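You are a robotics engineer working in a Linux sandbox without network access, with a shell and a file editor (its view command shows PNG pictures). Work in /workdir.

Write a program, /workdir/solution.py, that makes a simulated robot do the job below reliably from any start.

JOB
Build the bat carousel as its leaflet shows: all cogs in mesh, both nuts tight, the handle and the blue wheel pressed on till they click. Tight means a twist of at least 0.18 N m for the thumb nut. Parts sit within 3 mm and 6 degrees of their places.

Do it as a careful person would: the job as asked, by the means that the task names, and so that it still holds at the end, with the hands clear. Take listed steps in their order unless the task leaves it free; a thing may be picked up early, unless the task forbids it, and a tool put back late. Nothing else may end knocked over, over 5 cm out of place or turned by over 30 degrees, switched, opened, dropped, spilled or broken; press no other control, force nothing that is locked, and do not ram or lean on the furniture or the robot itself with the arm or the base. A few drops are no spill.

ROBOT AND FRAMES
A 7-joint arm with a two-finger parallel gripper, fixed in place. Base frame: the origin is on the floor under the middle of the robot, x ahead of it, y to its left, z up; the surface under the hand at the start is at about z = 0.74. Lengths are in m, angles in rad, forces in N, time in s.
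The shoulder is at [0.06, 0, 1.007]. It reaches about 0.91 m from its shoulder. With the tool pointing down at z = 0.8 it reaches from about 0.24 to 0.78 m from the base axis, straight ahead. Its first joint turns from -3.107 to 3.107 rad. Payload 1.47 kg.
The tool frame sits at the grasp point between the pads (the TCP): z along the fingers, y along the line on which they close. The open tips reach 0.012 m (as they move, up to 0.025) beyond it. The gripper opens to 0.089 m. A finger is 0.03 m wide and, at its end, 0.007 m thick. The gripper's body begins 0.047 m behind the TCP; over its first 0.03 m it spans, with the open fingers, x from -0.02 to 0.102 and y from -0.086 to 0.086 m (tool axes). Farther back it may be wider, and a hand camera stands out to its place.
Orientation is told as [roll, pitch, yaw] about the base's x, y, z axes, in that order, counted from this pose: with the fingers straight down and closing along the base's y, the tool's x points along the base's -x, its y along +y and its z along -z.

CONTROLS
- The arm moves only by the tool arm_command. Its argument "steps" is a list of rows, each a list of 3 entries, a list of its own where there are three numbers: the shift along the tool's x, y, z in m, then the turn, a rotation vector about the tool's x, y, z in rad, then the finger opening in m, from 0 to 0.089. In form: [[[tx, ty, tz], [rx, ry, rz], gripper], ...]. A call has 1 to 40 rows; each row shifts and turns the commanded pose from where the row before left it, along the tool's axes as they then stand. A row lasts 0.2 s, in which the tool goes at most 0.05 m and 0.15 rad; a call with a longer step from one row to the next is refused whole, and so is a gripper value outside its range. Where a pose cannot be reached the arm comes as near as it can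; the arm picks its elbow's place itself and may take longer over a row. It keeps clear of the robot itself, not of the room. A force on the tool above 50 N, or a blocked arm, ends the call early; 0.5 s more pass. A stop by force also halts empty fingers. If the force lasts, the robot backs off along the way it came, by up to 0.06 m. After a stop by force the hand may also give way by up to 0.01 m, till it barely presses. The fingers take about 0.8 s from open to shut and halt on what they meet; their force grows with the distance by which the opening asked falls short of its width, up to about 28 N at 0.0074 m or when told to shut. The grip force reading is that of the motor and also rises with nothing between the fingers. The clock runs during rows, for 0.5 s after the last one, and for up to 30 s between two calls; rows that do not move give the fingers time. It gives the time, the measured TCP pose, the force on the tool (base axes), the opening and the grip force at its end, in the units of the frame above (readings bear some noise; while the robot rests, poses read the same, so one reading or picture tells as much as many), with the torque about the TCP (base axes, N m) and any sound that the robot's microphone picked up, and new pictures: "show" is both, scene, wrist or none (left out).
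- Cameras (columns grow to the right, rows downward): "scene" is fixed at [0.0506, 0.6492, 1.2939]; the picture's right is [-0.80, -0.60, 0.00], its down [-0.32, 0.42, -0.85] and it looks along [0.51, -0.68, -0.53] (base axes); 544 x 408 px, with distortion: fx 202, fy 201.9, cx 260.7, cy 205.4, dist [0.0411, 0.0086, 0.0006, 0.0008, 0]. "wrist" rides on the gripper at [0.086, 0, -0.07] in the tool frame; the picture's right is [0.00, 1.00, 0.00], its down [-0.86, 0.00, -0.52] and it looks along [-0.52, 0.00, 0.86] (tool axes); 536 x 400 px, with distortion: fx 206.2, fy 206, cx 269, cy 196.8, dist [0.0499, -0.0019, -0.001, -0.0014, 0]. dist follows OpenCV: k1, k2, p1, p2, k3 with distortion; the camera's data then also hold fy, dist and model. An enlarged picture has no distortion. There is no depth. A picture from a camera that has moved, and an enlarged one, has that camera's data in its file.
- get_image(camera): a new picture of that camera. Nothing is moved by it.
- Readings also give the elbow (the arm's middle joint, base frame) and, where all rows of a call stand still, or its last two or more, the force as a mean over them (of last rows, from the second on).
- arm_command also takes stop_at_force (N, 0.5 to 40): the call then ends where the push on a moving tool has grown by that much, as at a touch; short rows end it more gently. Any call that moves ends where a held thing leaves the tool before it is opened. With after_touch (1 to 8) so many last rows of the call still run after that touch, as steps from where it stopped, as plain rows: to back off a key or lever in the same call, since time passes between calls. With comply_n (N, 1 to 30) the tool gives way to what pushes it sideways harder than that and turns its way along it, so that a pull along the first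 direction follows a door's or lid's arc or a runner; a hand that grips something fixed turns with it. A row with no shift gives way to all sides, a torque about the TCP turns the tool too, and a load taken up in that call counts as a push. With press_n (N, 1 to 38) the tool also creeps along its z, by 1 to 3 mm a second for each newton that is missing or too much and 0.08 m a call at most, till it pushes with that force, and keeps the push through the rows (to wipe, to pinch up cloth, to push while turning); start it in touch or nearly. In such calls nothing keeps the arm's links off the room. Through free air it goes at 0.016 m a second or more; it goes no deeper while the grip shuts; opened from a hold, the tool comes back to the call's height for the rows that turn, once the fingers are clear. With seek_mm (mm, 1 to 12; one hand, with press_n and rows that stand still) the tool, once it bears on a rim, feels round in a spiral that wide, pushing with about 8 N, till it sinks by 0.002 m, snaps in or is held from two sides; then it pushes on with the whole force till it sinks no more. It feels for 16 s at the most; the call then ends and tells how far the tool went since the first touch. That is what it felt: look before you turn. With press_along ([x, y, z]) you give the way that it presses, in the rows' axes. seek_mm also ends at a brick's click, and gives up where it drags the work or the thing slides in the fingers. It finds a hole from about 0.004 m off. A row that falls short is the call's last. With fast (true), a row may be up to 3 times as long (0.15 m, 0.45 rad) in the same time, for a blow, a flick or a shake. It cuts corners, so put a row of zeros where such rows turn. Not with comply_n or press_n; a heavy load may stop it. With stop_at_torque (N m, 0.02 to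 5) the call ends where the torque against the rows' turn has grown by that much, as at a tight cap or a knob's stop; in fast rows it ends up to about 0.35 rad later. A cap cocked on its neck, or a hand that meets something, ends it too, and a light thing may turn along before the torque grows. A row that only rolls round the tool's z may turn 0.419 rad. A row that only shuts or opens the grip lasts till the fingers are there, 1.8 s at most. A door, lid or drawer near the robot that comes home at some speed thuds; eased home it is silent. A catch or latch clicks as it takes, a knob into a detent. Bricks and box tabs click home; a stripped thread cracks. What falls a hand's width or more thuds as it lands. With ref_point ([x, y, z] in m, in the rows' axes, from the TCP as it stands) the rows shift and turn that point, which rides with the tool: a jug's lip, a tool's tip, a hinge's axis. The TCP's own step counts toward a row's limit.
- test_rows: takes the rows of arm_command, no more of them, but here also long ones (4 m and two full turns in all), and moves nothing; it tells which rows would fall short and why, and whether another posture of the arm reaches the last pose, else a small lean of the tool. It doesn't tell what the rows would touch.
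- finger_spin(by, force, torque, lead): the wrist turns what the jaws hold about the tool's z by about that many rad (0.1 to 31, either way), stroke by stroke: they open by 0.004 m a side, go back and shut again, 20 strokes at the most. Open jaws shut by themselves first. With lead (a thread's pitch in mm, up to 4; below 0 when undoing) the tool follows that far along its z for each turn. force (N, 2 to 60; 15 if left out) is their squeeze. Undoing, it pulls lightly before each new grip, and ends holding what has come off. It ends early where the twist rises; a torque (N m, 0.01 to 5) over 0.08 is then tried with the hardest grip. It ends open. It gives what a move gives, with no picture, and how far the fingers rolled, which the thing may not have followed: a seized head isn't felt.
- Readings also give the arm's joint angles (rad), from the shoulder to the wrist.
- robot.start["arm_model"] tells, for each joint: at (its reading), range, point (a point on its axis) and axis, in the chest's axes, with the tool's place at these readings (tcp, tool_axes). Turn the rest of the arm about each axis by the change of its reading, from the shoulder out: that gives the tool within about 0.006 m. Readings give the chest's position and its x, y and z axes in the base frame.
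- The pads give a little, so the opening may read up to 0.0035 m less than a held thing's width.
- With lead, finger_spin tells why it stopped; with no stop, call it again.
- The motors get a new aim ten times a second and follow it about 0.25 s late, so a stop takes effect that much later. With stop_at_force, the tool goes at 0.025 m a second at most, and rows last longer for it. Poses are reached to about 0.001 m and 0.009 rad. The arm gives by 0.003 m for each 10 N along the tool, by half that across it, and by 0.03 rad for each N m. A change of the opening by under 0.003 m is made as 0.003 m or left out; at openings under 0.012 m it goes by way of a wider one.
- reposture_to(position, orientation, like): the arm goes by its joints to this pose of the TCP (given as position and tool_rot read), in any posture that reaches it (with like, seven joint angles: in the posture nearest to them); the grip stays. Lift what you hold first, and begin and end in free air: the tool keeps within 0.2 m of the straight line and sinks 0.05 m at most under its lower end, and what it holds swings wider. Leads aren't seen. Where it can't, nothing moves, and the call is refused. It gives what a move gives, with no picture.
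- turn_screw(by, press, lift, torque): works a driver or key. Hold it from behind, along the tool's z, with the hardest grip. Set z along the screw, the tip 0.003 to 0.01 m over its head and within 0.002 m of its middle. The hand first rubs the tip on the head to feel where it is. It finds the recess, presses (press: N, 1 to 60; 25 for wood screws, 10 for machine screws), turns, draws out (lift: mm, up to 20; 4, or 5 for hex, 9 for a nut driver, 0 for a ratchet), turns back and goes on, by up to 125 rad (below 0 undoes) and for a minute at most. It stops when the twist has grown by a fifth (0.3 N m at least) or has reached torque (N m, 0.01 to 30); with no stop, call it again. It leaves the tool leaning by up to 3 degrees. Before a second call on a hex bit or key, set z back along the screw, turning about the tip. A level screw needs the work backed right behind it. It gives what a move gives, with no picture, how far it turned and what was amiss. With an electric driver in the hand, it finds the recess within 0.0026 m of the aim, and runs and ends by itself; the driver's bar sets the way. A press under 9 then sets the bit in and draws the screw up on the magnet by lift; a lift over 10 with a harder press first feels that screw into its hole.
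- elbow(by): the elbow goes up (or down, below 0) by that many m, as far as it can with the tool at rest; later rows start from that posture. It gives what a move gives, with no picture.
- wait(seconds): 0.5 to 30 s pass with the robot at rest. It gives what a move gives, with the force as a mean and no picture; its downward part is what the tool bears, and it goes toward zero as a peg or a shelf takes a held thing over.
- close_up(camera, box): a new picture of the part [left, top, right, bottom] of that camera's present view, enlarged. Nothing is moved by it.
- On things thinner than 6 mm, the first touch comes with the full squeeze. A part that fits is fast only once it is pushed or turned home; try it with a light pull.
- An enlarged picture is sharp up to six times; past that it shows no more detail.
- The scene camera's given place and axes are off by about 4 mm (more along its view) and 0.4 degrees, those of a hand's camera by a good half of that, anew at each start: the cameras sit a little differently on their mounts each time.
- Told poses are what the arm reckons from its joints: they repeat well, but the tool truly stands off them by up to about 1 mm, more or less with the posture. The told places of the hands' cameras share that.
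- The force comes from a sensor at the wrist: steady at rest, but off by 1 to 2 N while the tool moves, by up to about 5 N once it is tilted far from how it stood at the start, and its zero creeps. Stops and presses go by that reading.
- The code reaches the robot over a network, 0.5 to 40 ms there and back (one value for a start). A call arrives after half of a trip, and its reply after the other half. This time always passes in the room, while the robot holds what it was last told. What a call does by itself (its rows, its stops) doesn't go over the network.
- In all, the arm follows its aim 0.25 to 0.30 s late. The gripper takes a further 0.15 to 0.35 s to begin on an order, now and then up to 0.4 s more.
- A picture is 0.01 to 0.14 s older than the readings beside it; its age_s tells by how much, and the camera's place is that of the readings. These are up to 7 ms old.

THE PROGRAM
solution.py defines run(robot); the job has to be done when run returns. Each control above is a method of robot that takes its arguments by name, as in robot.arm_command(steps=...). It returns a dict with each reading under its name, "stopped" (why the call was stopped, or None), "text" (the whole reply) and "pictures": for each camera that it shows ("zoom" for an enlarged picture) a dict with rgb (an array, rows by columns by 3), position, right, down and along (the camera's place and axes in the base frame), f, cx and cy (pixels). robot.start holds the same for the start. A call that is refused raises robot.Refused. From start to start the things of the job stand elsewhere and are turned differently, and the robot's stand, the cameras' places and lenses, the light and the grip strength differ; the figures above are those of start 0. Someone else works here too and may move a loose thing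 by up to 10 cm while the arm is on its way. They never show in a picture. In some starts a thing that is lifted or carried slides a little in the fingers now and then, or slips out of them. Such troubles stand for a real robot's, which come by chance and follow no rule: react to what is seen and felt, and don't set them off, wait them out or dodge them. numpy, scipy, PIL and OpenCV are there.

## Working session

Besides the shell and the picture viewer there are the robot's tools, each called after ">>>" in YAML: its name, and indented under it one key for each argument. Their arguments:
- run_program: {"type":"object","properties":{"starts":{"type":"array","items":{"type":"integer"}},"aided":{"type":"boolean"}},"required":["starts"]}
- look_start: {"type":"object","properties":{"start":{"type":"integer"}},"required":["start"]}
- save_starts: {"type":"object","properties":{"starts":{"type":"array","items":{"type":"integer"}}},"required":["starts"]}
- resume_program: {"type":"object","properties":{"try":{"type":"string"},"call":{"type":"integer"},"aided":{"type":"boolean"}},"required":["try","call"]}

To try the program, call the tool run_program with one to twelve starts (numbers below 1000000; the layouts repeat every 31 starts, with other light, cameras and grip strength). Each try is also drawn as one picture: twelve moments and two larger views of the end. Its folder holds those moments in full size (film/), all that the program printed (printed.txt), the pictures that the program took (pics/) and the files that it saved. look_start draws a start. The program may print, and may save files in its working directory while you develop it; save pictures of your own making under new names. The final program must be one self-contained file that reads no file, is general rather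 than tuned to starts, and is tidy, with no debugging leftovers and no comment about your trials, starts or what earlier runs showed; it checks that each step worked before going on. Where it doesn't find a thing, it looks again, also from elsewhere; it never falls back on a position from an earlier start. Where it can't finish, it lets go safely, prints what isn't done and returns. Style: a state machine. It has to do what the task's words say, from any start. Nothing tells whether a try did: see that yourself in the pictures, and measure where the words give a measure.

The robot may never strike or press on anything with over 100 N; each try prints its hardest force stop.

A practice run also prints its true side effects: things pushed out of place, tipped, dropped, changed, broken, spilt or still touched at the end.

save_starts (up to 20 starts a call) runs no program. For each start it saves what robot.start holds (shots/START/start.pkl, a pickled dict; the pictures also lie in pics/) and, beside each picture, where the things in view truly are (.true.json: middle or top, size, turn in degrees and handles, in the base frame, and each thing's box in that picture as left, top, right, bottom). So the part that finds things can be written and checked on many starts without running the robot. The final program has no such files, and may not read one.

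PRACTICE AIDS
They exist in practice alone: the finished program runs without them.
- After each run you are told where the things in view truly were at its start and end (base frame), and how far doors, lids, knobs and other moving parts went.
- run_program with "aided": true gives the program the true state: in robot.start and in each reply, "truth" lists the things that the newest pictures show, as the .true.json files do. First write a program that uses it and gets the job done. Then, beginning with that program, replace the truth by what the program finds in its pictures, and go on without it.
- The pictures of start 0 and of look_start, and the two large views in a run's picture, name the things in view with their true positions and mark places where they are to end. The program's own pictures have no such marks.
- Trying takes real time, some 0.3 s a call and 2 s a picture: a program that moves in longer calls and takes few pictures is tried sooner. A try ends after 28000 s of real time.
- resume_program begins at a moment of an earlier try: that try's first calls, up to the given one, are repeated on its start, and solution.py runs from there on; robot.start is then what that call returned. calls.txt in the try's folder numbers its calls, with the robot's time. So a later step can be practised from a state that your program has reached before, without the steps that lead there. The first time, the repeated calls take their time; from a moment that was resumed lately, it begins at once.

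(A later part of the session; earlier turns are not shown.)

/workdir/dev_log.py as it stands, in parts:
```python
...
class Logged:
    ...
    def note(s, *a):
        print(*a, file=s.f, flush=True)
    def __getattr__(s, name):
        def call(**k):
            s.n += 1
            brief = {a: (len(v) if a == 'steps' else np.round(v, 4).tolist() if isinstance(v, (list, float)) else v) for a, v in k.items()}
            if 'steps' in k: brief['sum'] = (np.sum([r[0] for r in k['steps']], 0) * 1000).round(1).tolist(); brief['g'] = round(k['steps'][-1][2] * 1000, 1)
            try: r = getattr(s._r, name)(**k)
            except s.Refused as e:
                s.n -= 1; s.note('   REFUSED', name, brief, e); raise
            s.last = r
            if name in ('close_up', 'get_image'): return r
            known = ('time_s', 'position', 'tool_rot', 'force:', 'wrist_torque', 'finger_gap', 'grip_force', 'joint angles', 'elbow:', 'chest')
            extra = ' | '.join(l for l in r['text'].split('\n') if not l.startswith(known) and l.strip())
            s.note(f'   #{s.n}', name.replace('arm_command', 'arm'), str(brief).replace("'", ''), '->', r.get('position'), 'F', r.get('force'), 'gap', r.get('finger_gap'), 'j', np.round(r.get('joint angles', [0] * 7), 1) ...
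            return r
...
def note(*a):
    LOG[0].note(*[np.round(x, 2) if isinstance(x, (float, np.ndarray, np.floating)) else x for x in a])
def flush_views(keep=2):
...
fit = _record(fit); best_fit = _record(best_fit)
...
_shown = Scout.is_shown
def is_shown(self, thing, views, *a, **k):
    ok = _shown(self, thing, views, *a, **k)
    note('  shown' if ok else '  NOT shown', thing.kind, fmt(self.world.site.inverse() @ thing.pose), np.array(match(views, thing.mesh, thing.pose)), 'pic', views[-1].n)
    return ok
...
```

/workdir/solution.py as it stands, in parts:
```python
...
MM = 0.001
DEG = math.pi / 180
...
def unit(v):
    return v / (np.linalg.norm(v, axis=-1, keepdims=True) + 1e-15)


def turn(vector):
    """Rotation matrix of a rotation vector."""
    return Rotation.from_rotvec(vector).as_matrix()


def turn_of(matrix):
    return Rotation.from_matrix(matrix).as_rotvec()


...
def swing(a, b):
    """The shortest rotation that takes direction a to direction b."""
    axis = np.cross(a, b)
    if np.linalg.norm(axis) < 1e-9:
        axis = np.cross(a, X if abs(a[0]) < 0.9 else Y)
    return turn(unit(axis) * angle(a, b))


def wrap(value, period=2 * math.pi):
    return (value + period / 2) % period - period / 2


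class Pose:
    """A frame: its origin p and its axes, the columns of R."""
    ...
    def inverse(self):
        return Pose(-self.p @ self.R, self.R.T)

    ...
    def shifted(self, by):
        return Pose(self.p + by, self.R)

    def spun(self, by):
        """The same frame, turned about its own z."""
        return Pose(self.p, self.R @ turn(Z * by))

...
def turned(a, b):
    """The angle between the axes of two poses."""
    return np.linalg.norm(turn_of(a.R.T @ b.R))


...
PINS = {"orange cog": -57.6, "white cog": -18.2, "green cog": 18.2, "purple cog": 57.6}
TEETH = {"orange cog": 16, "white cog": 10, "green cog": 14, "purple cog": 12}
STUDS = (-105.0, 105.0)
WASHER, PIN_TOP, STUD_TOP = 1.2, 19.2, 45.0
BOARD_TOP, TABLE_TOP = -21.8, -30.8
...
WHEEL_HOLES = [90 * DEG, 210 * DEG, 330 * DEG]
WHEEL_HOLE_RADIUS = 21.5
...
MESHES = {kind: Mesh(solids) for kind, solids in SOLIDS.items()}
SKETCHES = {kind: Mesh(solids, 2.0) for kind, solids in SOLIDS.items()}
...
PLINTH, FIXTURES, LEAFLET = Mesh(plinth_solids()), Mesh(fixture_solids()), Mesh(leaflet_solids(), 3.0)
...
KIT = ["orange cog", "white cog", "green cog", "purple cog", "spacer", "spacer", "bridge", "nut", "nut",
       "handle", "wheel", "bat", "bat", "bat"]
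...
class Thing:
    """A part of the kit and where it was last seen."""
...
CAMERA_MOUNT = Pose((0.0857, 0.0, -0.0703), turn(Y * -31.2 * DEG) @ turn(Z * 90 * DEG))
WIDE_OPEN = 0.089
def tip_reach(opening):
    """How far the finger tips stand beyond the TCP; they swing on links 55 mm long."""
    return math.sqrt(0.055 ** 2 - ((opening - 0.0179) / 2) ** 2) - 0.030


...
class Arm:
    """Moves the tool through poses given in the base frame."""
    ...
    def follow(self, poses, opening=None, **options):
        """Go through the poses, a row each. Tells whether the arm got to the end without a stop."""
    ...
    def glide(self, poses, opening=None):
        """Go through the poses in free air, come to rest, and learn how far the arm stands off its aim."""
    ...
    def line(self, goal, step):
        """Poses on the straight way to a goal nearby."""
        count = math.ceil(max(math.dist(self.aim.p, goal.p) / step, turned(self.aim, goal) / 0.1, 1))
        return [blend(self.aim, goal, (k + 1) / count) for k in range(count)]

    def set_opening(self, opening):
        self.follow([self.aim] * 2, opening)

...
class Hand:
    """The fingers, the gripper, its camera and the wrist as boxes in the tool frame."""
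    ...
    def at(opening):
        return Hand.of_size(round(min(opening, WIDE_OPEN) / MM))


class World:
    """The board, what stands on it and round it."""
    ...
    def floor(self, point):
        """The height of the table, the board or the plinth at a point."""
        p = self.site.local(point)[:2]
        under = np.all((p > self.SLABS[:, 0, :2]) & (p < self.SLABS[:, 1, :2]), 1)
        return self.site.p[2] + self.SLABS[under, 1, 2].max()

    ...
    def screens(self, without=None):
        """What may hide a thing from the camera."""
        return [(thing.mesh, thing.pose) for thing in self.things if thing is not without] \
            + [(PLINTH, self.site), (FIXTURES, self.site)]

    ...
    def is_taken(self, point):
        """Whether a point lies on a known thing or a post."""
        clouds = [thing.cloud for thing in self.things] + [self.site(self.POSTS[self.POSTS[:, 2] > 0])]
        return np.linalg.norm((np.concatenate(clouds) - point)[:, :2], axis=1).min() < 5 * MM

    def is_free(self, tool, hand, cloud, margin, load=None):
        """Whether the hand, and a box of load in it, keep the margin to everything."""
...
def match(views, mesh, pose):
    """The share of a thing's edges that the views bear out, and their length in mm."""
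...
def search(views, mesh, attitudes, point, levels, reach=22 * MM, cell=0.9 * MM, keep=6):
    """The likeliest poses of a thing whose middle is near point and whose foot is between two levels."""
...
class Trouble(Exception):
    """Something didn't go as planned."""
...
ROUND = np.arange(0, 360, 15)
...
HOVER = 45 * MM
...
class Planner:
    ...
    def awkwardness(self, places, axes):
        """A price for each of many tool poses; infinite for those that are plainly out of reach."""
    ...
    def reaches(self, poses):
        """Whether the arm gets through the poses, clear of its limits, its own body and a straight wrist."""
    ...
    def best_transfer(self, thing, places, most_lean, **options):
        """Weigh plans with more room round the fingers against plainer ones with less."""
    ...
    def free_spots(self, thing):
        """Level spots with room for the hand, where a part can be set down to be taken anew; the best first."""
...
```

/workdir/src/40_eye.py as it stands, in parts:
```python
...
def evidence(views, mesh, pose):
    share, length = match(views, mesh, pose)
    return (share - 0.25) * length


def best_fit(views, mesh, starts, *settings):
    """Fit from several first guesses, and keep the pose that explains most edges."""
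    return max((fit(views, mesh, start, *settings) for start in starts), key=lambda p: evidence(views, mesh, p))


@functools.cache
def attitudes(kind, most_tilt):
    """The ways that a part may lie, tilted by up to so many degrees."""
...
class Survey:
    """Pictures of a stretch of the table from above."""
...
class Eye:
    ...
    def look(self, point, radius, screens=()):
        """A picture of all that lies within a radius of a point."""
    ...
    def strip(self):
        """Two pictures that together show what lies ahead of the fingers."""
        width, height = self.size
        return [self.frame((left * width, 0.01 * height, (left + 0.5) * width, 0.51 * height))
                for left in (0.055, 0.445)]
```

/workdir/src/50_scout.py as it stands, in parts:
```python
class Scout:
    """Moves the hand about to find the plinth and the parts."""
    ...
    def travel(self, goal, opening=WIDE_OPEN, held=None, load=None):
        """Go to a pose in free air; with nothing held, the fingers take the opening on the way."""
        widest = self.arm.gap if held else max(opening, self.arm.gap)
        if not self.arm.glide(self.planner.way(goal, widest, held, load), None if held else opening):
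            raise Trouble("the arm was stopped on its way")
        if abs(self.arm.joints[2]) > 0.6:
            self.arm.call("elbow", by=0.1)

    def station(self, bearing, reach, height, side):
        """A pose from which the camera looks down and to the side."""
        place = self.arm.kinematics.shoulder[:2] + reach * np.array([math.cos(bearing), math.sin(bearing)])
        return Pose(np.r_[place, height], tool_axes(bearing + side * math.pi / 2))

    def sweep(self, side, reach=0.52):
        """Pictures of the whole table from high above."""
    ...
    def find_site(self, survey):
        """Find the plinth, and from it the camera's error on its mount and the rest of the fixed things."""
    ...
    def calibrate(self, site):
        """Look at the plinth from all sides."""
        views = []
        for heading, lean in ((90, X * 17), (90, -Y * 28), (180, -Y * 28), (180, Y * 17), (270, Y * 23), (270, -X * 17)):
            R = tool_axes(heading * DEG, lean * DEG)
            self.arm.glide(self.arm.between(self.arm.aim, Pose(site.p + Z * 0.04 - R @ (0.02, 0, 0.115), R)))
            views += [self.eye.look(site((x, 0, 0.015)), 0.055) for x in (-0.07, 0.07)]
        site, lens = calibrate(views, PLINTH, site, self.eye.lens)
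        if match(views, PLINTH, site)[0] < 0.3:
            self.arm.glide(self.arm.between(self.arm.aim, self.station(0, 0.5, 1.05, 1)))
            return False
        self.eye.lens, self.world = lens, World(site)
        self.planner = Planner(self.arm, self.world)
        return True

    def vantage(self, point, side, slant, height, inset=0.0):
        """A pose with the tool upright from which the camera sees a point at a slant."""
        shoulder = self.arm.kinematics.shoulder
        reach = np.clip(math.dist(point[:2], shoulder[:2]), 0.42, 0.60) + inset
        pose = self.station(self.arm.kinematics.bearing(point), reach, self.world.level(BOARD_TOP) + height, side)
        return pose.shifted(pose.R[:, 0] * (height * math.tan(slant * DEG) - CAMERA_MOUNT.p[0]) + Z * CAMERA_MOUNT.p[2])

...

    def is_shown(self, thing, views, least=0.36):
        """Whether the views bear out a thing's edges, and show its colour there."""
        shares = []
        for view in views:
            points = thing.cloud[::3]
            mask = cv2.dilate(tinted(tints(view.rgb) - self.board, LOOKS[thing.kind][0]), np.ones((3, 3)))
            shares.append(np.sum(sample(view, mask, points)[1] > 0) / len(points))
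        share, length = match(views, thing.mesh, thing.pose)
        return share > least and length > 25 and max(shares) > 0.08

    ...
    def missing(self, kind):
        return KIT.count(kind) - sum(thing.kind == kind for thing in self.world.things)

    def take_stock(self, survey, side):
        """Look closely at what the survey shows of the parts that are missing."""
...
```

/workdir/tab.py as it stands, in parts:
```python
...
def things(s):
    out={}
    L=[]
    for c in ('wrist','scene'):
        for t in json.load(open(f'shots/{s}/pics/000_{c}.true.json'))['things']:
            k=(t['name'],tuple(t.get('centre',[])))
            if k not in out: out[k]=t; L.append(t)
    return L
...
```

View /workdir/v/a.png

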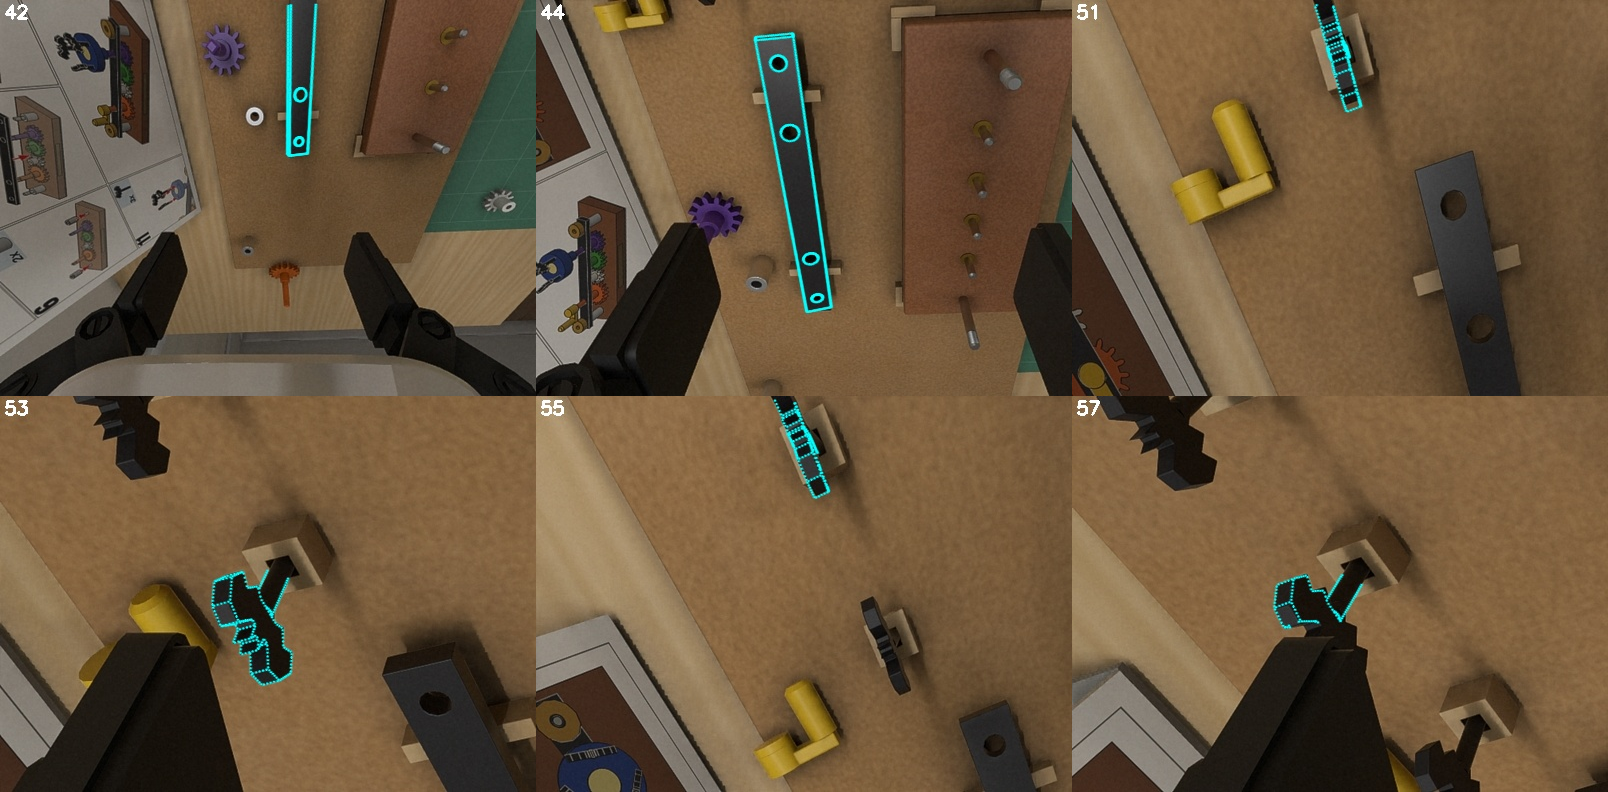

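```bash
cd /workdir && python3 - <<'EOF'
s=open('src/50_scout.py').read()
a=s.index('    def vantage('); b=s.index('    def is_shown(')
s=s[:a]+'''    def vantage(self, point, ray, distance):
        """An easy pose from which the camera sees a point along a ray, clear of the fingers."""
        sight = CAMERA_MOUNT.R @ turn(X * 9 * DEG) @ Z
        axes = turn(ray * ROUND[:, None] * DEG) @ swing(sight, ray)
        places = point - ray * distance - axes @ CAMERA_MOUNT.p
        poses = [Pose(*pose) for pose in zip(places, axes)]
        costs = self.planner.awkwardness(places, axes) + [0.25 * turned(self.arm.aim, pose) for pose in poses]
        cloud, hand = self.world.cloud(), Hand.at(WIDE_OPEN)
        for k in np.argsort(costs):
            if self.world.is_free(poses[k], hand, cloud, 20 * MM) and self.planner.reaches([poses[k]]):
                return poses[k]
        return None

    def look_from(self, point, slant, radius, without=None, distance=0.25):
        """A picture of a spot from above, aslant to the side by so many degrees."""
        bearing = self.arm.kinematics.bearing(point)
        outward = np.clip((math.dist(point[:2], self.arm.kinematics.shoulder[:2]) - 0.55) * 1.6, -0.15, 0.45)
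        for more, farther in itertools.product((0, 0.2, 0.4), (0, 0.05, 0.1)):
            ray = turn(Z * bearing) @ unit(np.array([math.tan(outward + more), math.tan(slant * DEG), -1]))
            pose = self.vantage(point, ray, distance + farther)
            if pose:
                self.travel(pose)
                return self.eye.look(point, radius, self.world.screens(without))
        raise Trouble("no place to look from")

    def identify(self, point, kinds, side):
        """The part of one of these kinds that lies near a point, or None."""
        radius = max(MESHES[kind].radius for kind in kinds)
        views = [self.look_from(point, slant * side, radius + 25 * MM) for slant in (-8, 34)]
        cloud = self.world.cloud()
        near = cloud[np.linalg.norm((cloud - point)[:, :2], axis=1) < radius + 10 * MM]
        top = near[:, 2].max(initial=max(self.world.floor(point), self.world.level(BOARD_TOP)))
        found = []
        for kind in kinds:
            ways = attitudes(kind, {"bridge": 0, "spacer": 90}.get(kind, 180))
            starts = search(views, SKETCHES[kind], ways, point, (self.world.level(TABLE_TOP), top))
            thing = Thing(kind, levelled(views, MESHES[kind], best_fit(views, MESHES[kind], starts)))
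            if self.is_shown(thing, views):
                found.append((evidence(views, thing.mesh, thing.pose), thing))
        return max(found, key=lambda item: item[0], default=(0, None))[1]

'''+s[b:]
s=s.replace("least=0.36","least=0.42")
s=s.replace("self.eye.lens, self.world = lens, World(site)","self.eye.lens, self.world = lens, World(Pose(site.p, turn(Z * site.heading)))")
s+='''
    def glance(self, point, side):
        """Pictures of a spot's surroundings from high above."""
        reach = np.clip(math.dist(point[:2], self.arm.kinematics.shoulder[:2]), 0.45, 0.6)
        self.travel(self.station(self.arm.kinematics.bearing(point) - side * 0.02, reach, 1.05, side))
        return Survey(self.eye.strip())

    def find_again(self, kind, near):
        """Look for a part that isn't where it was: close by, round about, then all over the table."""
        thing = self.identify(near, [kind], 1) if not self.world.is_taken(near) else None
        if thing:
            self.world.things.append(thing)
        for side, survey in ((1, lambda: self.glance(near, 1)), (-1, lambda: self.sweep(-1)),
                             (1, lambda: self.sweep(1, 0.6))):
            if self.missing(kind):
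                self.take_stock(survey(), side)
'''
open('src/50_scout.py','w').write(s)
e=open('src/40_eye.py').read()
e=e.replace('''@functools.cache
def attitudes''','''def levelled(views, mesh, pose):
    """The same pose set level, if it is nearly so and the views allow it."""
    up = pose.R[:, np.abs(pose.R[2]).argmax()]
    R = swing(up * np.sign(up[2]), Z) @ pose.R
    if np.linalg.norm(turn_of(R @ pose.R.T)) > 14 * DEG:
        return pose
    level = fit(views, mesh, Pose(pose(mesh.middle) - R @ mesh.middle, R), (2, 1, 0.5), (5, 5, 5, 0.02, 0.02, 10))
    return level if evidence(views, mesh, level) > 0.88 * evidence(views, mesh, pose) else pose


@functools.cache
def attitudes''')
open('src/40_eye.py','w').write(e)
EOF
cat > src/60_seats.py <<'EOF'


# ---------------------------------------------------------------- where the parts go

FLIP = Pose(R=turn(X * math.pi))
# For each part: how far it slides onto its seat in mm, and how far the hand may lean as it does, in degrees.
FITS = {"orange cog": (18, 31), "white cog": (18, 31), "green cog": (18, 31), "purple cog": (18, 31),
        "spacer": (45, 24), "bridge": (36.2, 16), "nut": (1, 1), "handle": (10, 1), "wheel": (10, 1), "bat": (12, 31)}


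class Carousel:
    """The parts that have been put on, and the seat of the next one."""

    def __init__(self, world):
        self.world, self.parts = world, []

    @property
    def next_kind(self):
        return KIT[len(self.parts)] if len(self.parts) < len(KIT) else None

    def part(self, kind):
        return next(part for part in self.parts if part.kind == kind)

    def upright(self, x, z, heading=0.0):
        return (self.world.site @ Pose((x * MM, 0, z * MM))).spun(heading)

    def heading(self, thing):
        return (self.world.site.inverse() @ thing.pose).heading

    def seats(self, index):
        """The poses in which the part of a step may sit, each with a price."""
        kind = KIT[index]
        nth = KIT[:index].count(kind)
        if kind == "orange cog":
            return [(self.upright(PINS[kind], WASHER, k * math.pi / 8), 0.4 * (k % 4 > 0)) for k in range(16)]
        if kind in TEETH:
            neighbour, teeth = self.parts[index - 1], TEETH[kind]
            offset = wrap(self.heading(neighbour), 2 * math.pi / TEETH[neighbour.kind]) * TEETH[neighbour.kind]
            first = math.pi + (math.pi - offset) / teeth
            return [(self.upright(PINS[kind], WASHER, first + k * 2 * math.pi / teeth), 0) for k in range(teeth)]
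        if kind == "spacer":
            return [(pose, 0) for pose in upright_poses(kind, self.upright(STUDS[nth], 0).p)]
        if kind == "bridge":
            return [(self.upright(0, 25, heading), 0) for heading in (0, math.pi)]
        if kind == "nut":
            return [(self.upright(STUDS[nth], STUD_TOP - 1, a * DEG), 0) for a in ROUND]
        if kind in ("handle", "wheel"):
            cog = self.part("orange cog" if kind == "handle" else "purple cog")
            headings = self.heading(cog) + np.arange(4) * math.pi / 2
            outward = np.cos(headings) + 1 if kind == "handle" else 0 * headings
            return [(self.upright(PINS[cog.kind], WASHER + 50, a), price) for a, price in zip(headings, outward)]
        hole = self.part("wheel").pose.spun(WHEEL_HOLES[nth]) @ Pose((WHEEL_HOLE_RADIUS * MM, 0, 26 * MM))
        return [(hole.spun(way * math.pi / 2), 0) for way in (-1, 1)]


def upright_poses(kind, foot):
    """The poses in which a part stands upright on a spot."""
    poses = [Pose(foot).spun(a * DEG) for a in ROUND]
    if kind == "spacer":
        poses += [pose.shifted(Z * 25 * MM) @ FLIP for pose in poses]
    return poses
EOF
cat > src/70_job.py <<'EOF'


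# ---------------------------------------------------------------- the job

class State(enum.Enum):
    SURVEY = "survey"
    CHOOSE = "choose"
    PICK = "pick"
    SET_DOWN = "set_down"
    PUT_ON = "put_on"
    TIGHTEN = "tighten"
    PRESS = "press"
    CHECK = "check"
    FIND = "find"
    FINISH = "finish"
    DONE = "done"


class Builder:
    """The state machine: each state is a method that returns the next state."""

    def __init__(self, robot):
        self.arm = Arm(robot)
        self.scout = Scout(self.arm)
        self.eye = self.scout.eye
        self.world = self.planner = self.carousel = None
        self.thing = self.plan = None   # the part being worked on, and how
        self.grip = None                # its pose in the tool frame while it is held
        self.direct = False             # whether the plan ends on the part's seat

    def run(self, state=State.SURVEY):
        while state is not State.DONE:
            state = getattr(self, state.value)()

    # -- states

    def survey(self):
        survey = self.scout.sweep(1)
        if not self.scout.find_site(survey):
            raise Trouble("the plinth isn't found")
        self.world, self.planner = self.scout.world, self.scout.planner
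        self.carousel = Carousel(self.world)
        self.scout.take_stock(survey, 1)
        return State.CHOOSE

    def choose(self):
        """Take the leaflet's next step: choose a part for it and a way to hold it."""
        kind = self.carousel.next_kind
        if kind is None:
            return State.FINISH
        loose = [thing for thing in self.world.things if thing.kind == kind and not thing.fitted]
        seats = self.carousel.seats(len(self.carousel.parts))
        loose.sort(key=lambda thing: math.dist(thing.middle, seats[0][0].p))
        for self.direct, self.thing in itertools.product((True, False), loose):
            if self.direct:
                depth, most_lean = FITS[kind]
                self.plan = self.planner.best_transfer(self.thing, seats, most_lean, rise=(depth + 25) * MM)
            else:
                places = [(pose, 0.3 * k) for k, spot in enumerate(self.planner.free_spots(self.thing))
                          for pose in upright_poses(kind, spot)]
                self.plan = self.planner.best_transfer(self.thing, places, 55)
            if self.plan:
                return State.PICK
        raise Trouble(f"the {kind} can't be reached")

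    def pick(self):
        thing, plan = self.thing, self.plan
        tool = thing.pose @ plan.hold
        self.scout.travel(tool.shifted(-tool.axis * HOVER), plan.opening)
        view = self.eye.look(thing.middle, thing.mesh.radius + 6 * MM, self.world.screens(thing))
        seen = Thing(thing.kind, fit([view], thing.mesh, thing.pose, (2, 1, 0.5), (2, 2, 0.2, 0.5, 0.5, 4)))
        if not self.scout.is_shown(seen, [view]):
            return State.FIND
        thing.pose = seen.pose
        tool = thing.pose @ plan.hold
        self.arm.glide(self.arm.line(tool.shifted(-tool.axis * 0.03), 0.02))
        if not self.arm.follow(self.arm.line(tool, 3 * MM) + [tool] * 2, stop_at_force=5):
            self.withdraw()
            return State.FIND
        self.grip = self.arm.pose.inverse() @ thing.pose
        self.grip.p[1] -= (self.arm.pose.inverse() @ thing.pose @ plan.hold).p[1]
        self.arm.set_opening(max(0, plan.width - 12 * MM))
        if self.is_held():
            self.arm.glide(self.arm.line(self.arm.aim.shifted(Z * 15 * MM), 5 * MM)[:-1]
                           + [self.arm.aim.shifted(Z * rise * MM) for rise in (15, 30, 50)])
        if not (self.is_held() and self.measure_grip()):
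            self.withdraw()
            return State.FIND
        return State.PUT_ON if self.direct else State.SET_DOWN

    def set_down(self):
        """Stand the part upright on a free spot, to take it anew."""
        place = self.plan.place
        if not self.carry(place, 25 * MM):
            return State.FIND
        self.arm.glide(self.arm.line(place.shifted(Z * 4 * MM) @ self.grip.inverse(), 0.02))
        self.lower(place.shifted(-Z * 3 * MM), 2)
        self.release()
        return State.FIND

    def put_on(self):
        """Bring the part over its seat, and let it down onto it."""
        index, kind = len(self.carousel.parts), self.thing.kind
        depth = FITS[kind][0] * MM
        if not self.carry(self.plan.place, depth + 22 * MM):
            return State.FIND
        self.measure_site()
        held = self.arm.pose @ self.grip
        seat = min((pose for pose, _ in self.carousel.seats(index)), key=lambda pose: turned(pose, held))
        self.arm.glide(self.arm.line(seat.shifted(Z * (depth + 3 * MM)) @ self.grip.inverse(), 0.02))
        left = self.lower(seat.shifted(-Z * 1.5 * MM), 4) - 1.5 * MM
        note("lowered, left", left / MM)
        if kind in STOP_AT:
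            self.seat = seat
            raise Trouble("stop")
        if left > 2 * MM:
            self.arm.follow([self.arm.aim] * 2, press_n=8, seek_mm=3, press_along=(-Z @ self.arm.aim.R).tolist())
            left = self.lower(seat.shifted(-Z * 1.5 * MM), 4) - 1.5 * MM
            note("sought, left", left / MM)
        self.release()
        return State.CHECK

    def check(self):
        thing = self.thing
        view = self.eye.look(thing.middle, thing.mesh.radius + 6 * MM, self.world.screens(thing))
        thing.pose = fit([view], thing.mesh, thing.pose, (2, 1, 0.5), (0.5, 0.5, 2, 1, 1, 6))
        if not self.scout.is_shown(thing, [view]):
            raise Trouble("not on")
        thing.fitted = True
        self.carousel.parts.append(thing)
        return State.CHOOSE

    def find(self):
        self.grip = None
        self.world.things.remove(self.thing)
        self.scout.find_again(self.thing.kind, self.thing.middle)
        return State.CHOOSE

    def finish(self):
        return State.DONE

    # -- moves that the states share

    def is_held(self):
        return -5 * MM < self.arm.gap - self.plan.width < 3 * MM and self.arm.gap > 1.2 * MM

    def measure_grip(self):
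        """See how the part sits in the fingers."""
        thing, mesh = self.thing, self.thing.mesh
        expected = self.arm.pose @ self.grip
        view = self.eye.look(expected(mesh.middle), mesh.radius + 4 * MM)
        expected = view.tool @ self.grip
        thing.pose = fit([view], mesh, expected, (3, 1.5, 0.8, 0.5), (1, 0.5, 1, 2, 4, 5), view.tool.R)
        note("grip change", view.tool.R.T @ (thing.pose(mesh.middle) - expected(mesh.middle)) / MM, view.tool.R.T @ turn_of(thing.pose.R @ expected.R.T) / DEG)
        self.grip = view.tool.inverse() @ thing.pose
        return self.scout.is_shown(thing, [view], 0.3)

    def carry(self, place, above):
        """Take the held part to so far above a place, and see that it is still there."""
        corners = self.grip(self.thing.mesh.corners)
        load = np.array([corners.min(0), corners.max(0)])
        self.scout.travel(place.shifted(Z * above) @ self.grip.inverse(), held=self.thing, load=load)
        return self.is_held() and self.measure_grip()

    def measure_site(self):
        world = self.world
        view = self.eye.look(self.plan.place.p * [1, 1, 0] + world.site.p * [0, 0, 1], 0.09, world.screens()[:-2])
        site = fit([view], PLINTH, world.site, (1.5, 0.8, 0.5), (1, 1, 0.05, 0.02, 0.02, 0.3))
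        note("site change", (site.p - world.site.p) / MM, (site.heading - world.site.heading) / DEG, np.array(match([view], PLINTH, site)))
        world.site = Pose(site.p, turn(Z * site.heading))

    def lower(self, place, force):
        """Let the held part down toward a place till it bears on something. Returns the height left."""
        goal = place @ self.grip.inverse()
        self.arm.follow(self.arm.line(goal, 1.25 * MM) + [goal], stop_at_force=force)
        self.thing.pose = self.arm.pose @ self.grip
        return self.thing.pose.p[2] - place.p[2]

    def release(self):
        self.thing.pose, self.grip = self.arm.pose @ self.grip, None
        self.arm.set_opening(self.plan.width + 6 * MM)
        self.withdraw()

    def withdraw(self):
        """Draw the open hand back along its fingers."""
        aim = self.arm.aim
        self.arm.glide([aim.shifted(-aim.axis * back * MM) for back in (4, 12, 26, 45)])


def run(robot):
    Builder(robot).run()
EOF
cat > dev_run.py <<'EOF'

STOP_AT = ("nut",)
import traceback
def dump(b, tag):
    W = b.world
    if W is None: return
    P = lambda p: None if p is None else (p.p, p.R)
    pickle.dump(dict(site=P(W.site), leaf=P(W.leaflet), clutter=W.clutter, things=[(t.kind, P(t.pose), t.fitted) for t in W.things],
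        parts=[W.things.index(t) for t in b.carousel.parts], lens=P(b.eye.lens), board=b.scout.board, aim=P(b.arm.aim), error=P(b.arm.error), opening=b.arm.opening,
        start={k: (v if k != 'pictures' else {'wrist': {a: (c if a != 'rgb' else np.zeros((400, 536, 0))) for a, c in v['wrist'].items()}}) for k, v in b.start.items() if k != 'truth'}), open(f'state_{tag}.pkl', 'wb'))
def restore(robot, blob):
    import base64
    d = pickle.loads(base64.b64decode(blob)); now = robot.start; robot.start = d['start']; robot.n = d.get('n', 0)
    b = Builder(robot); b.start = d['start']; b.arm.reply = now; b.arm.aim = Pose(*d['aim']); b.arm.error = Pose(*d['error']); b.arm.opening = d['opening']
    W = b.world = b.scout.world = World(Pose(*d['site'])); W.leaflet = Pose(*d['leaf']); W.clutter = d['clutter']
    for k, p, f in d['things']: W.things.append(Thing(k, Pose(*p))); W.things[-1].fitted = f
    b.planner = b.scout.planner = Planner(b.arm, W); b.carousel = Carousel(W); b.carousel.parts = [W.things[i] for i in d['parts']]
    b.eye.lens = Pose(*d['lens']); b.scout.board = d['board']
    return b
def _trace(name):
    f = getattr(Builder, name)
    def g(self):
        if name == 'choose': dump(self, f'{LOG[0].n:04d}')
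        t0 = _time.process_time()
        if name != 'choose': note(f'== {name} {self.thing.kind if self.thing else ""} (after call {LOG[0].n})')
        r = f(self)
        if name == 'choose' and r is State.PICK:
            p = self.plan; a, c = self.thing.pose @ p.hold, p.place @ p.hold
            note(f'== choose (call {LOG[0].n}) {self.thing.kind} direct={self.direct} w{p.width/MM:.0f} open{p.opening/MM:.0f} cost {p.cost:.2f} lean {180-a.tilt/DEG:.0f}->{180-c.tilt/DEG:.0f} tip', p.hold([0, 0, tip_reach(p.width)]) / MM, f'cpu {_time.process_time()-t0:.1f}')
        return r
    setattr(Builder, name, g)
for _s in State:
    if hasattr(Builder, _s.value): _trace(_s.value)
RESUME = None
def EXPERIMENT(b): pass
def run(robot):
    robot = LOG[0] = Logged(robot); t0 = _time.process_time(); b = None
    try:
        if RESUME: b = restore(robot, RESUME); b.run(State.CHOOSE)
        else: b = Builder(robot); b.start = robot.start; b.run()
    except Trouble as e:
        print('TROUBLE', e); note('TROUBLE', e)
        if str(e) == 'stop': EXPERIMENT(b)
    except Exception:
        note(traceback.format_exc()); print(traceback.format_exc()[-400:])
    finally:
        flush_views(0); print('parts', len(b.carousel.parts) if b and b.carousel else 0, 'cpu', round(_time.process_time() - t0))
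EOF
cat > build.sh <<'EOF'
#!/bin/bash
# build.sh [extra.py ...]      dev build;   RES=runs/X/state_N.pkl build.sh   resume build;   build.sh final
cd /workdir
if [ "$1" = final ]; then cat src/*.py > solution.py; else
cat src/*.py dev_log.py dev_run.py "$@" > solution.py
[ -n "$RES" ] && python3 -c "
import pickle,base64,re
d=pickle.load(open('$RES','rb')); d['n']=int(re.search(r'state_(\d+)','$RES').group(1)); print('RESUME =',repr(base64.b64encode(pickle.dumps(d)).decode()))" >> solution.py
fi
python3 -c "import solution" && wc -l solution.py
EOF
chmod +x build.sh; sed -i "s/    os.makedirs('ov', exist_ok=True)\n//; /os.makedirs('ov'/d" dev_log.py
python3 - <<'EOF'
s=open('/workdir/dev_log.py').read()
s=s.replace("if not l.startswith(known) and l.strip())","if not l.startswith(known + ('joints allow', 'mean force', 'truth')) and l.strip())")
s=s.replace("np.array(match(views, thing.mesh, thing.pose))","'%.2f/%.0f' % match(views, thing.mesh, thing.pose)")
open('/workdir/dev_log.py','w').write(s)
EOF
./build.sh
```

```text
1650 solution.py
```

>>> run_program:
  starts: [0]
  aided: true

```text
start 0: the program ran to its end; ended at 546 s after 246 calls; force stops 0; side effects: bc nut1 is still touched; picture: runs/015_start0/film.png
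truly, at the start (base frame, m): orange cog middle [0.683, 0.315, 0.776], turned 32.0 degrees; white cog middle [0.381, 0.181, 0.751], turned -121.0 degrees; green cog middle [0.497, 0.354, 0.751], turned -109.0 degrees; purple cog middle [0.74, -0.011, 0.779], turned 132.0 degrees; spacer pillar middle [0.738, 0.233, 0.761], turned -136.0 degrees; spacer pillar middle [0.714, 0.046, 0.761], turned 85.0 degrees; bridge bar middle [0.668, -0.03, 0.763], turned -90.0 degrees; flying bat middle [0.693, -0.19, 0.772], turned -90.0 degrees; flying bat middle [0.693, -0.322, 0.772], turned -90.0 degrees; thumb nut middle [0.483, -0.342, 0.756], turned -102.0 degrees; thumb nut middle [0.46, -0.215, 0.751], turned 88.0 degrees; winding handle middle [0.751, -0.173, 0.757], turned 3.0 degrees; bat wheel middle [0.564, -0.258, 0.768], turned -70.0 degrees; carousel plinth middle [0.543, -0.03, 0.782], turned -90.0 degrees; bat carousel board middle [0.618, -0.03, 0.75], turned -90.0 degrees
truly, at the end (base frame, m): orange cog middle [0.543, 0.029, 0.802], turned 22.0 degrees; white cog middle [0.543, -0.011, 0.783], turned 180.0 degrees; green cog middle [0.543, -0.047, 0.783], turned -141.0 degrees; purple cog middle [0.543, -0.087, 0.802], turned 134.0 degrees; spacer pillar middle [0.544, -0.135, 0.783], turned 174.0 degrees; spacer pillar middle [0.543, 0.076, 0.783], turned 164.0 degrees; bridge bar middle [0.543, -0.029, 0.8], turned -90.0 degrees; thumb nut middle [0.544, 0.077, 0.823], turned 122.0 degrees; bat wheel middle [0.564, -0.258, 0.768], turned -70.0 degrees; carousel plinth middle [0.543, -0.029, 0.782], turned -90.0 degrees; bat carousel board middle [0.618, -0.03, 0.75], turned -90.0 degrees; bat carousel leaflet middle [0.898, -0.032, 0.873], turned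 -90.0 degrees
TROUBLE stop
parts 7 cpu 42
```

```bash
cd /workdir; grep -v "^   #" runs/015_start0/log.txt -h | cut -c1-200
```

```text
== survey  (after call 0)
  shown bridge [0.7 124.8 -12.1] tilt 0.0 head 180.0 0.82/1382 pic 45
  shown wheel [228.0 20.0 -21.6] tilt 0.0 head 139.6 0.79/755 pic 51
  NOT shown bat [132.7 150.1 24.7] tilt 120.6 head -169.9 0.29/307 pic 56
  shown bat [226.5 149.0 -22.5] tilt 0.0 head 179.9 0.68/288 pic 61
  shown bat [292.6 148.6 -22.2] tilt 0.0 head 179.9 0.69/289 pic 65
  shown bat [292.7 148.2 -22.3] tilt 0.8 head 179.8 0.65/193 pic 69
  NOT shown bat [183.8 147.8 32.2] tilt 131.6 head 170.1 0.30/299 pic 73
  shown bat [73.7 -53.0 -19.4] tilt 97.5 head 176.0 0.55/206 pic 77
  shown orange cog [-335.3 141.6 -23.9] tilt 16.8 head 100.5 0.62/1053 pic 81
  shown purple cog [-17.9 197.1 -21.7] tilt 0.0 head 101.7 0.62/836 pic 85
  shown green cog [-383.5 -44.3 -30.2] tilt 0.0 head 109.6 0.74/848 pic 89
  shown nut [311.5 -61.4 -21.5] tilt 0.0 head 77.8 0.73/298 pic 93
  NOT shown handle [306.6 -47.6 -11.0] tilt 88.1 head -43.1 0.28/408 pic 93
  NOT shown nut [147.2 186.5 -18.6] tilt 72.4 head 76.4 0.38/257 pic 97
  shown handle [129.1 216.4 -12.3] tilt 90.2 head -81.1 0.69/433 pic 97
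  shown nut [184.9 -78.6 -24.3] tilt 45.4 head 86.3 0.82/250 pic 101
  shown white cog [-210.8 -161.2 -30.7] tilt 0.0 head 113.2 0.76/633 pic 105
  NOT shown spacer [-204.2 -152.2 -29.4] tilt 28.2 head 90.4 0.30/222 pic 105
  shown spacer [-75.0 171.3 -22.5] tilt 0.0 head 89.7 0.78/220 pic 110
  shown spacer [-261.8 196.0 -21.3] tilt 0.0 head 91.4 0.70/221 pic 114
== choose (call 114) orange cog direct=True w10 open24 cost 0.68 lean 12->8 tip [ 1.02  1.02 25.09] cpu 1.7
== pick orange cog (after call 114)
  shown orange cog [-335.0 141.1 -23.8] tilt 16.7 head 100.6 0.65/490 pic 116
grip change [0.14 0.15 0.13] [0.21 0.14 0.11]
  shown orange cog [-335.5 141.4 25.4] tilt 16.4 head 100.6 0.63/376 pic 121
== put_on orange cog (after call 121)
grip change [ 0.25  0.23 -0.08] [ 0.54 -0.31  0.25]
  shown orange cog [-57.9 -0.1 41.3] tilt 0.6 head 89.6 0.66/365 pic 123
site change [0.82 0.52 0.02] -0.16 [6.7000e-01 7.1188e+02]
lowered, left 16.72
sought, left -0.28
== check orange cog (after call 130)
  shown orange cog [-57.3 -0.4 1.2] tilt 0.2 head 90.1 0.68/491 pic 131
== choose (call 131) white cog direct=True w16 open30 cost 0.60 lean 0->0 tip [ 0.  0. 10.] cpu 0.6
== pick white cog (after call 131)
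  shown white cog [-210.1 -162.8 -30.6] tilt 0.1 head 113.4 0.82/306 pic 133
grip change [-0.49  0.12  0.21] [-0.42  0.48  0.35]
  shown white cog [-210.0 -163.0 18.7] tilt 0.4 head 113.2 0.70/175 pic 138
== put_on white cog (after call 138)
grip change [ 0.1   0.02 -0.04] [ 0.02 -0.21 -0.2 ]
  shown white cog [-18.0 0.4 40.4] tilt 0.4 head 54.2 0.64/176 pic 140
site change [-0.23 -0.56  0.  ] 0.02 [5.4000e-01 6.7697e+02]
lowered, left 17.12
sought, left 0.02
== check white cog (after call 147)
  shown white cog [-18.5 -0.0 1.4] tilt 0.3 head 53.1 0.77/302 pic 148
== choose (call 148) green cog direct=True w16 open30 cost 0.56 lean 0->0 tip [ 0.  0. 10.] cpu 0.9
== pick green cog (after call 148)
  shown green cog [-383.8 -45.6 -30.6] tilt 0.2 head 109.8 0.80/434 pic 150
grip change [-0.66  0.07  1.  ] [ 0.09 -0.3   0.19]
  shown green cog [-383.4 -46.2 18.2] tilt 0.1 head 109.7 0.76/290 pic 155
== put_on green cog (after call 155)
grip change [ 0.12 -0.01 -0.12] [-0.18 -0.15  0.01]
  shown green cog [18.6 -0.4 40.6] tilt 0.4 head 77.7 0.74/290 pic 157
site change [-0.46  0.29 -0.02] 0.01 [6.2000e-01 7.1937e+02]
lowered, left 15.9
sought, left -0.6
== check green cog (after call 164)
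  shown green cog [18.4 -0.8 0.8] tilt 0.2 head 77.5 0.80/427 pic 165
== choose (call 165) purple cog direct=True w10 open24 cost 0.03 lean 0->0 tip [ 0.  0. 25.] cpu 1.7
== pick purple cog (after call 165)
  shown purple cog [-18.4 196.8 -21.7] tilt 0.1 head 101.8 0.65/426 pic 167
grip change [-0.27  0.18  0.56] [ 0.56 -0.35  0.17]
  shown purple cog [-18.4 196.5 27.6] tilt 0.7 head 101.7 0.58/316 pic 172
== put_on purple cog (after call 172)
grip change [-0.05  0.06 -0.08] [ 0.1   0.35 -0.01]
  shown purple cog [57.0 0.0 41.3] tilt 0.4 head 104.4 0.60/314 pic 174
site change [-0.65 -0.3  -0.01] -0.03 [6.000e-01 6.204e+02]
lowered, left 16.13
sought, left -0.47
== check purple cog (after call 181)
  shown purple cog [57.4 0.5 1.2] tilt 0.2 head 104.5 0.64/414 pic 182
== choose (call 182) spacer direct=True w18 open32 cost 0.21 lean 0->0 tip [0. 0. 3.] cpu 0.6
== pick spacer (after call 182)
  shown spacer [-75.8 171.5 -22.4] tilt 0.1 head 89.5 0.81/112 pic 184
grip change [-0.43  0.05  0.11] [-0.04  0.41 -0.22]
  shown spacer [-75.4 171.1 27.7] tilt 0.5 head 89.6 0.84/116 pic 189
== put_on spacer (after call 189)
grip change [ 0.04  0.   -0.02] [-0.1  -0.06  4.82]
  shown spacer [-105.3 0.2 67.3] tilt 0.0 head 160.0 0.80/116 pic 191
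site change [1.1  1.35 0.01] 0.25 [  0.63 484.01]
lowered, left 32.88
sought, left -0.22
== check spacer (after call 198)
  shown spacer [-103.8 -0.1 -0.1] tilt 0.1 head 164.9 0.77/88 pic 199
== choose (call 199) spacer direct=True w18 open32 cost 0.07 lean 0->0 tip [0.  0.  1.5] cpu 0.0
== pick spacer (after call 199)
  shown spacer [-260.5 196.4 -21.4] tilt 0.2 head 91.9 0.78/111 pic 201
grip change [-0.54  0.03  0.55] [ 0.04  0.12 -0.14]
  shown spacer [-260.4 195.8 27.2] tilt 0.0 head 92.0 0.78/72 pic 206
== put_on spacer (after call 206)
grip change [0.   0.01 0.04] [-0.26 -0.07 -0.06]
  shown spacer [104.4 0.6 68.7] tilt 0.5 head 45.0 0.80/72 pic 208
site change [ 0.05 -0.62  0.02] 0.06 [5.3000e-01 5.3896e+02]
lowered, left 44.38
sought, left -0.32
== check spacer (after call 215)
  shown spacer [105.5 -0.9 -0.0] tilt 0.2 head 43.2 0.80/92 pic 216
== choose (call 216) bridge direct=True w22 open36 cost 1.25 lean 0->0 tip [ 0.   0.  -5.5] cpu 1.3
== pick bridge (after call 216)
  shown bridge [1.7 124.3 -12.2] tilt 0.1 head 179.8 0.82/457 pic 218
grip change [-0.3   0.02  0.27] [-0.18 -0.38 -0.1 ]
  shown bridge [1.7 124.5 37.3] tilt 0.3 head 180.0 0.74/369 pic 223
== put_on bridge (after call 223)
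grip change [ 0.02 -0.    0.07] [ 0.11 -0.13  0.02]
  shown bridge [-0.2 -0.2 83.3] tilt 0.1 head 179.9 0.72/370 pic 225
site change [-0.51 -0.    0.01] 0.09 [  0.73 252.11]
lowered, left 25.07
sought, left -0.23
== check bridge (after call 232)
  shown bridge [-0.9 -0.3 24.2] tilt 0.3 head -180.0 0.77/395 pic 233
== choose (call 233) nut direct=True w27 open41 cost 3.36 lean 45->0 tip [ 9.66 -2.59  7.3 ] cpu 0.6
== pick nut (after call 233)
  shown nut [184.9 -79.9 -24.4] tilt 44.9 head 86.9 0.82/136 pic 236
grip change [-0.88  0.26  0.9 ] [-0.89 -1.22 -0.3 ]
  shown nut [185.2 -80.2 23.8] tilt 43.4 head 87.1 0.86/127 pic 241
== put_on nut (after call 241)
grip change [-0.42 -0.01  0.32] [-0.01 -1.03  0.01]
  shown nut [-105.2 -1.5 66.7] tilt 1.1 head 119.9 0.89/128 pic 243
site change [0.52 0.43 0.  ] -0.04 [  0.57 432.42]
lowered, left 0.02
TROUBLE stop
```

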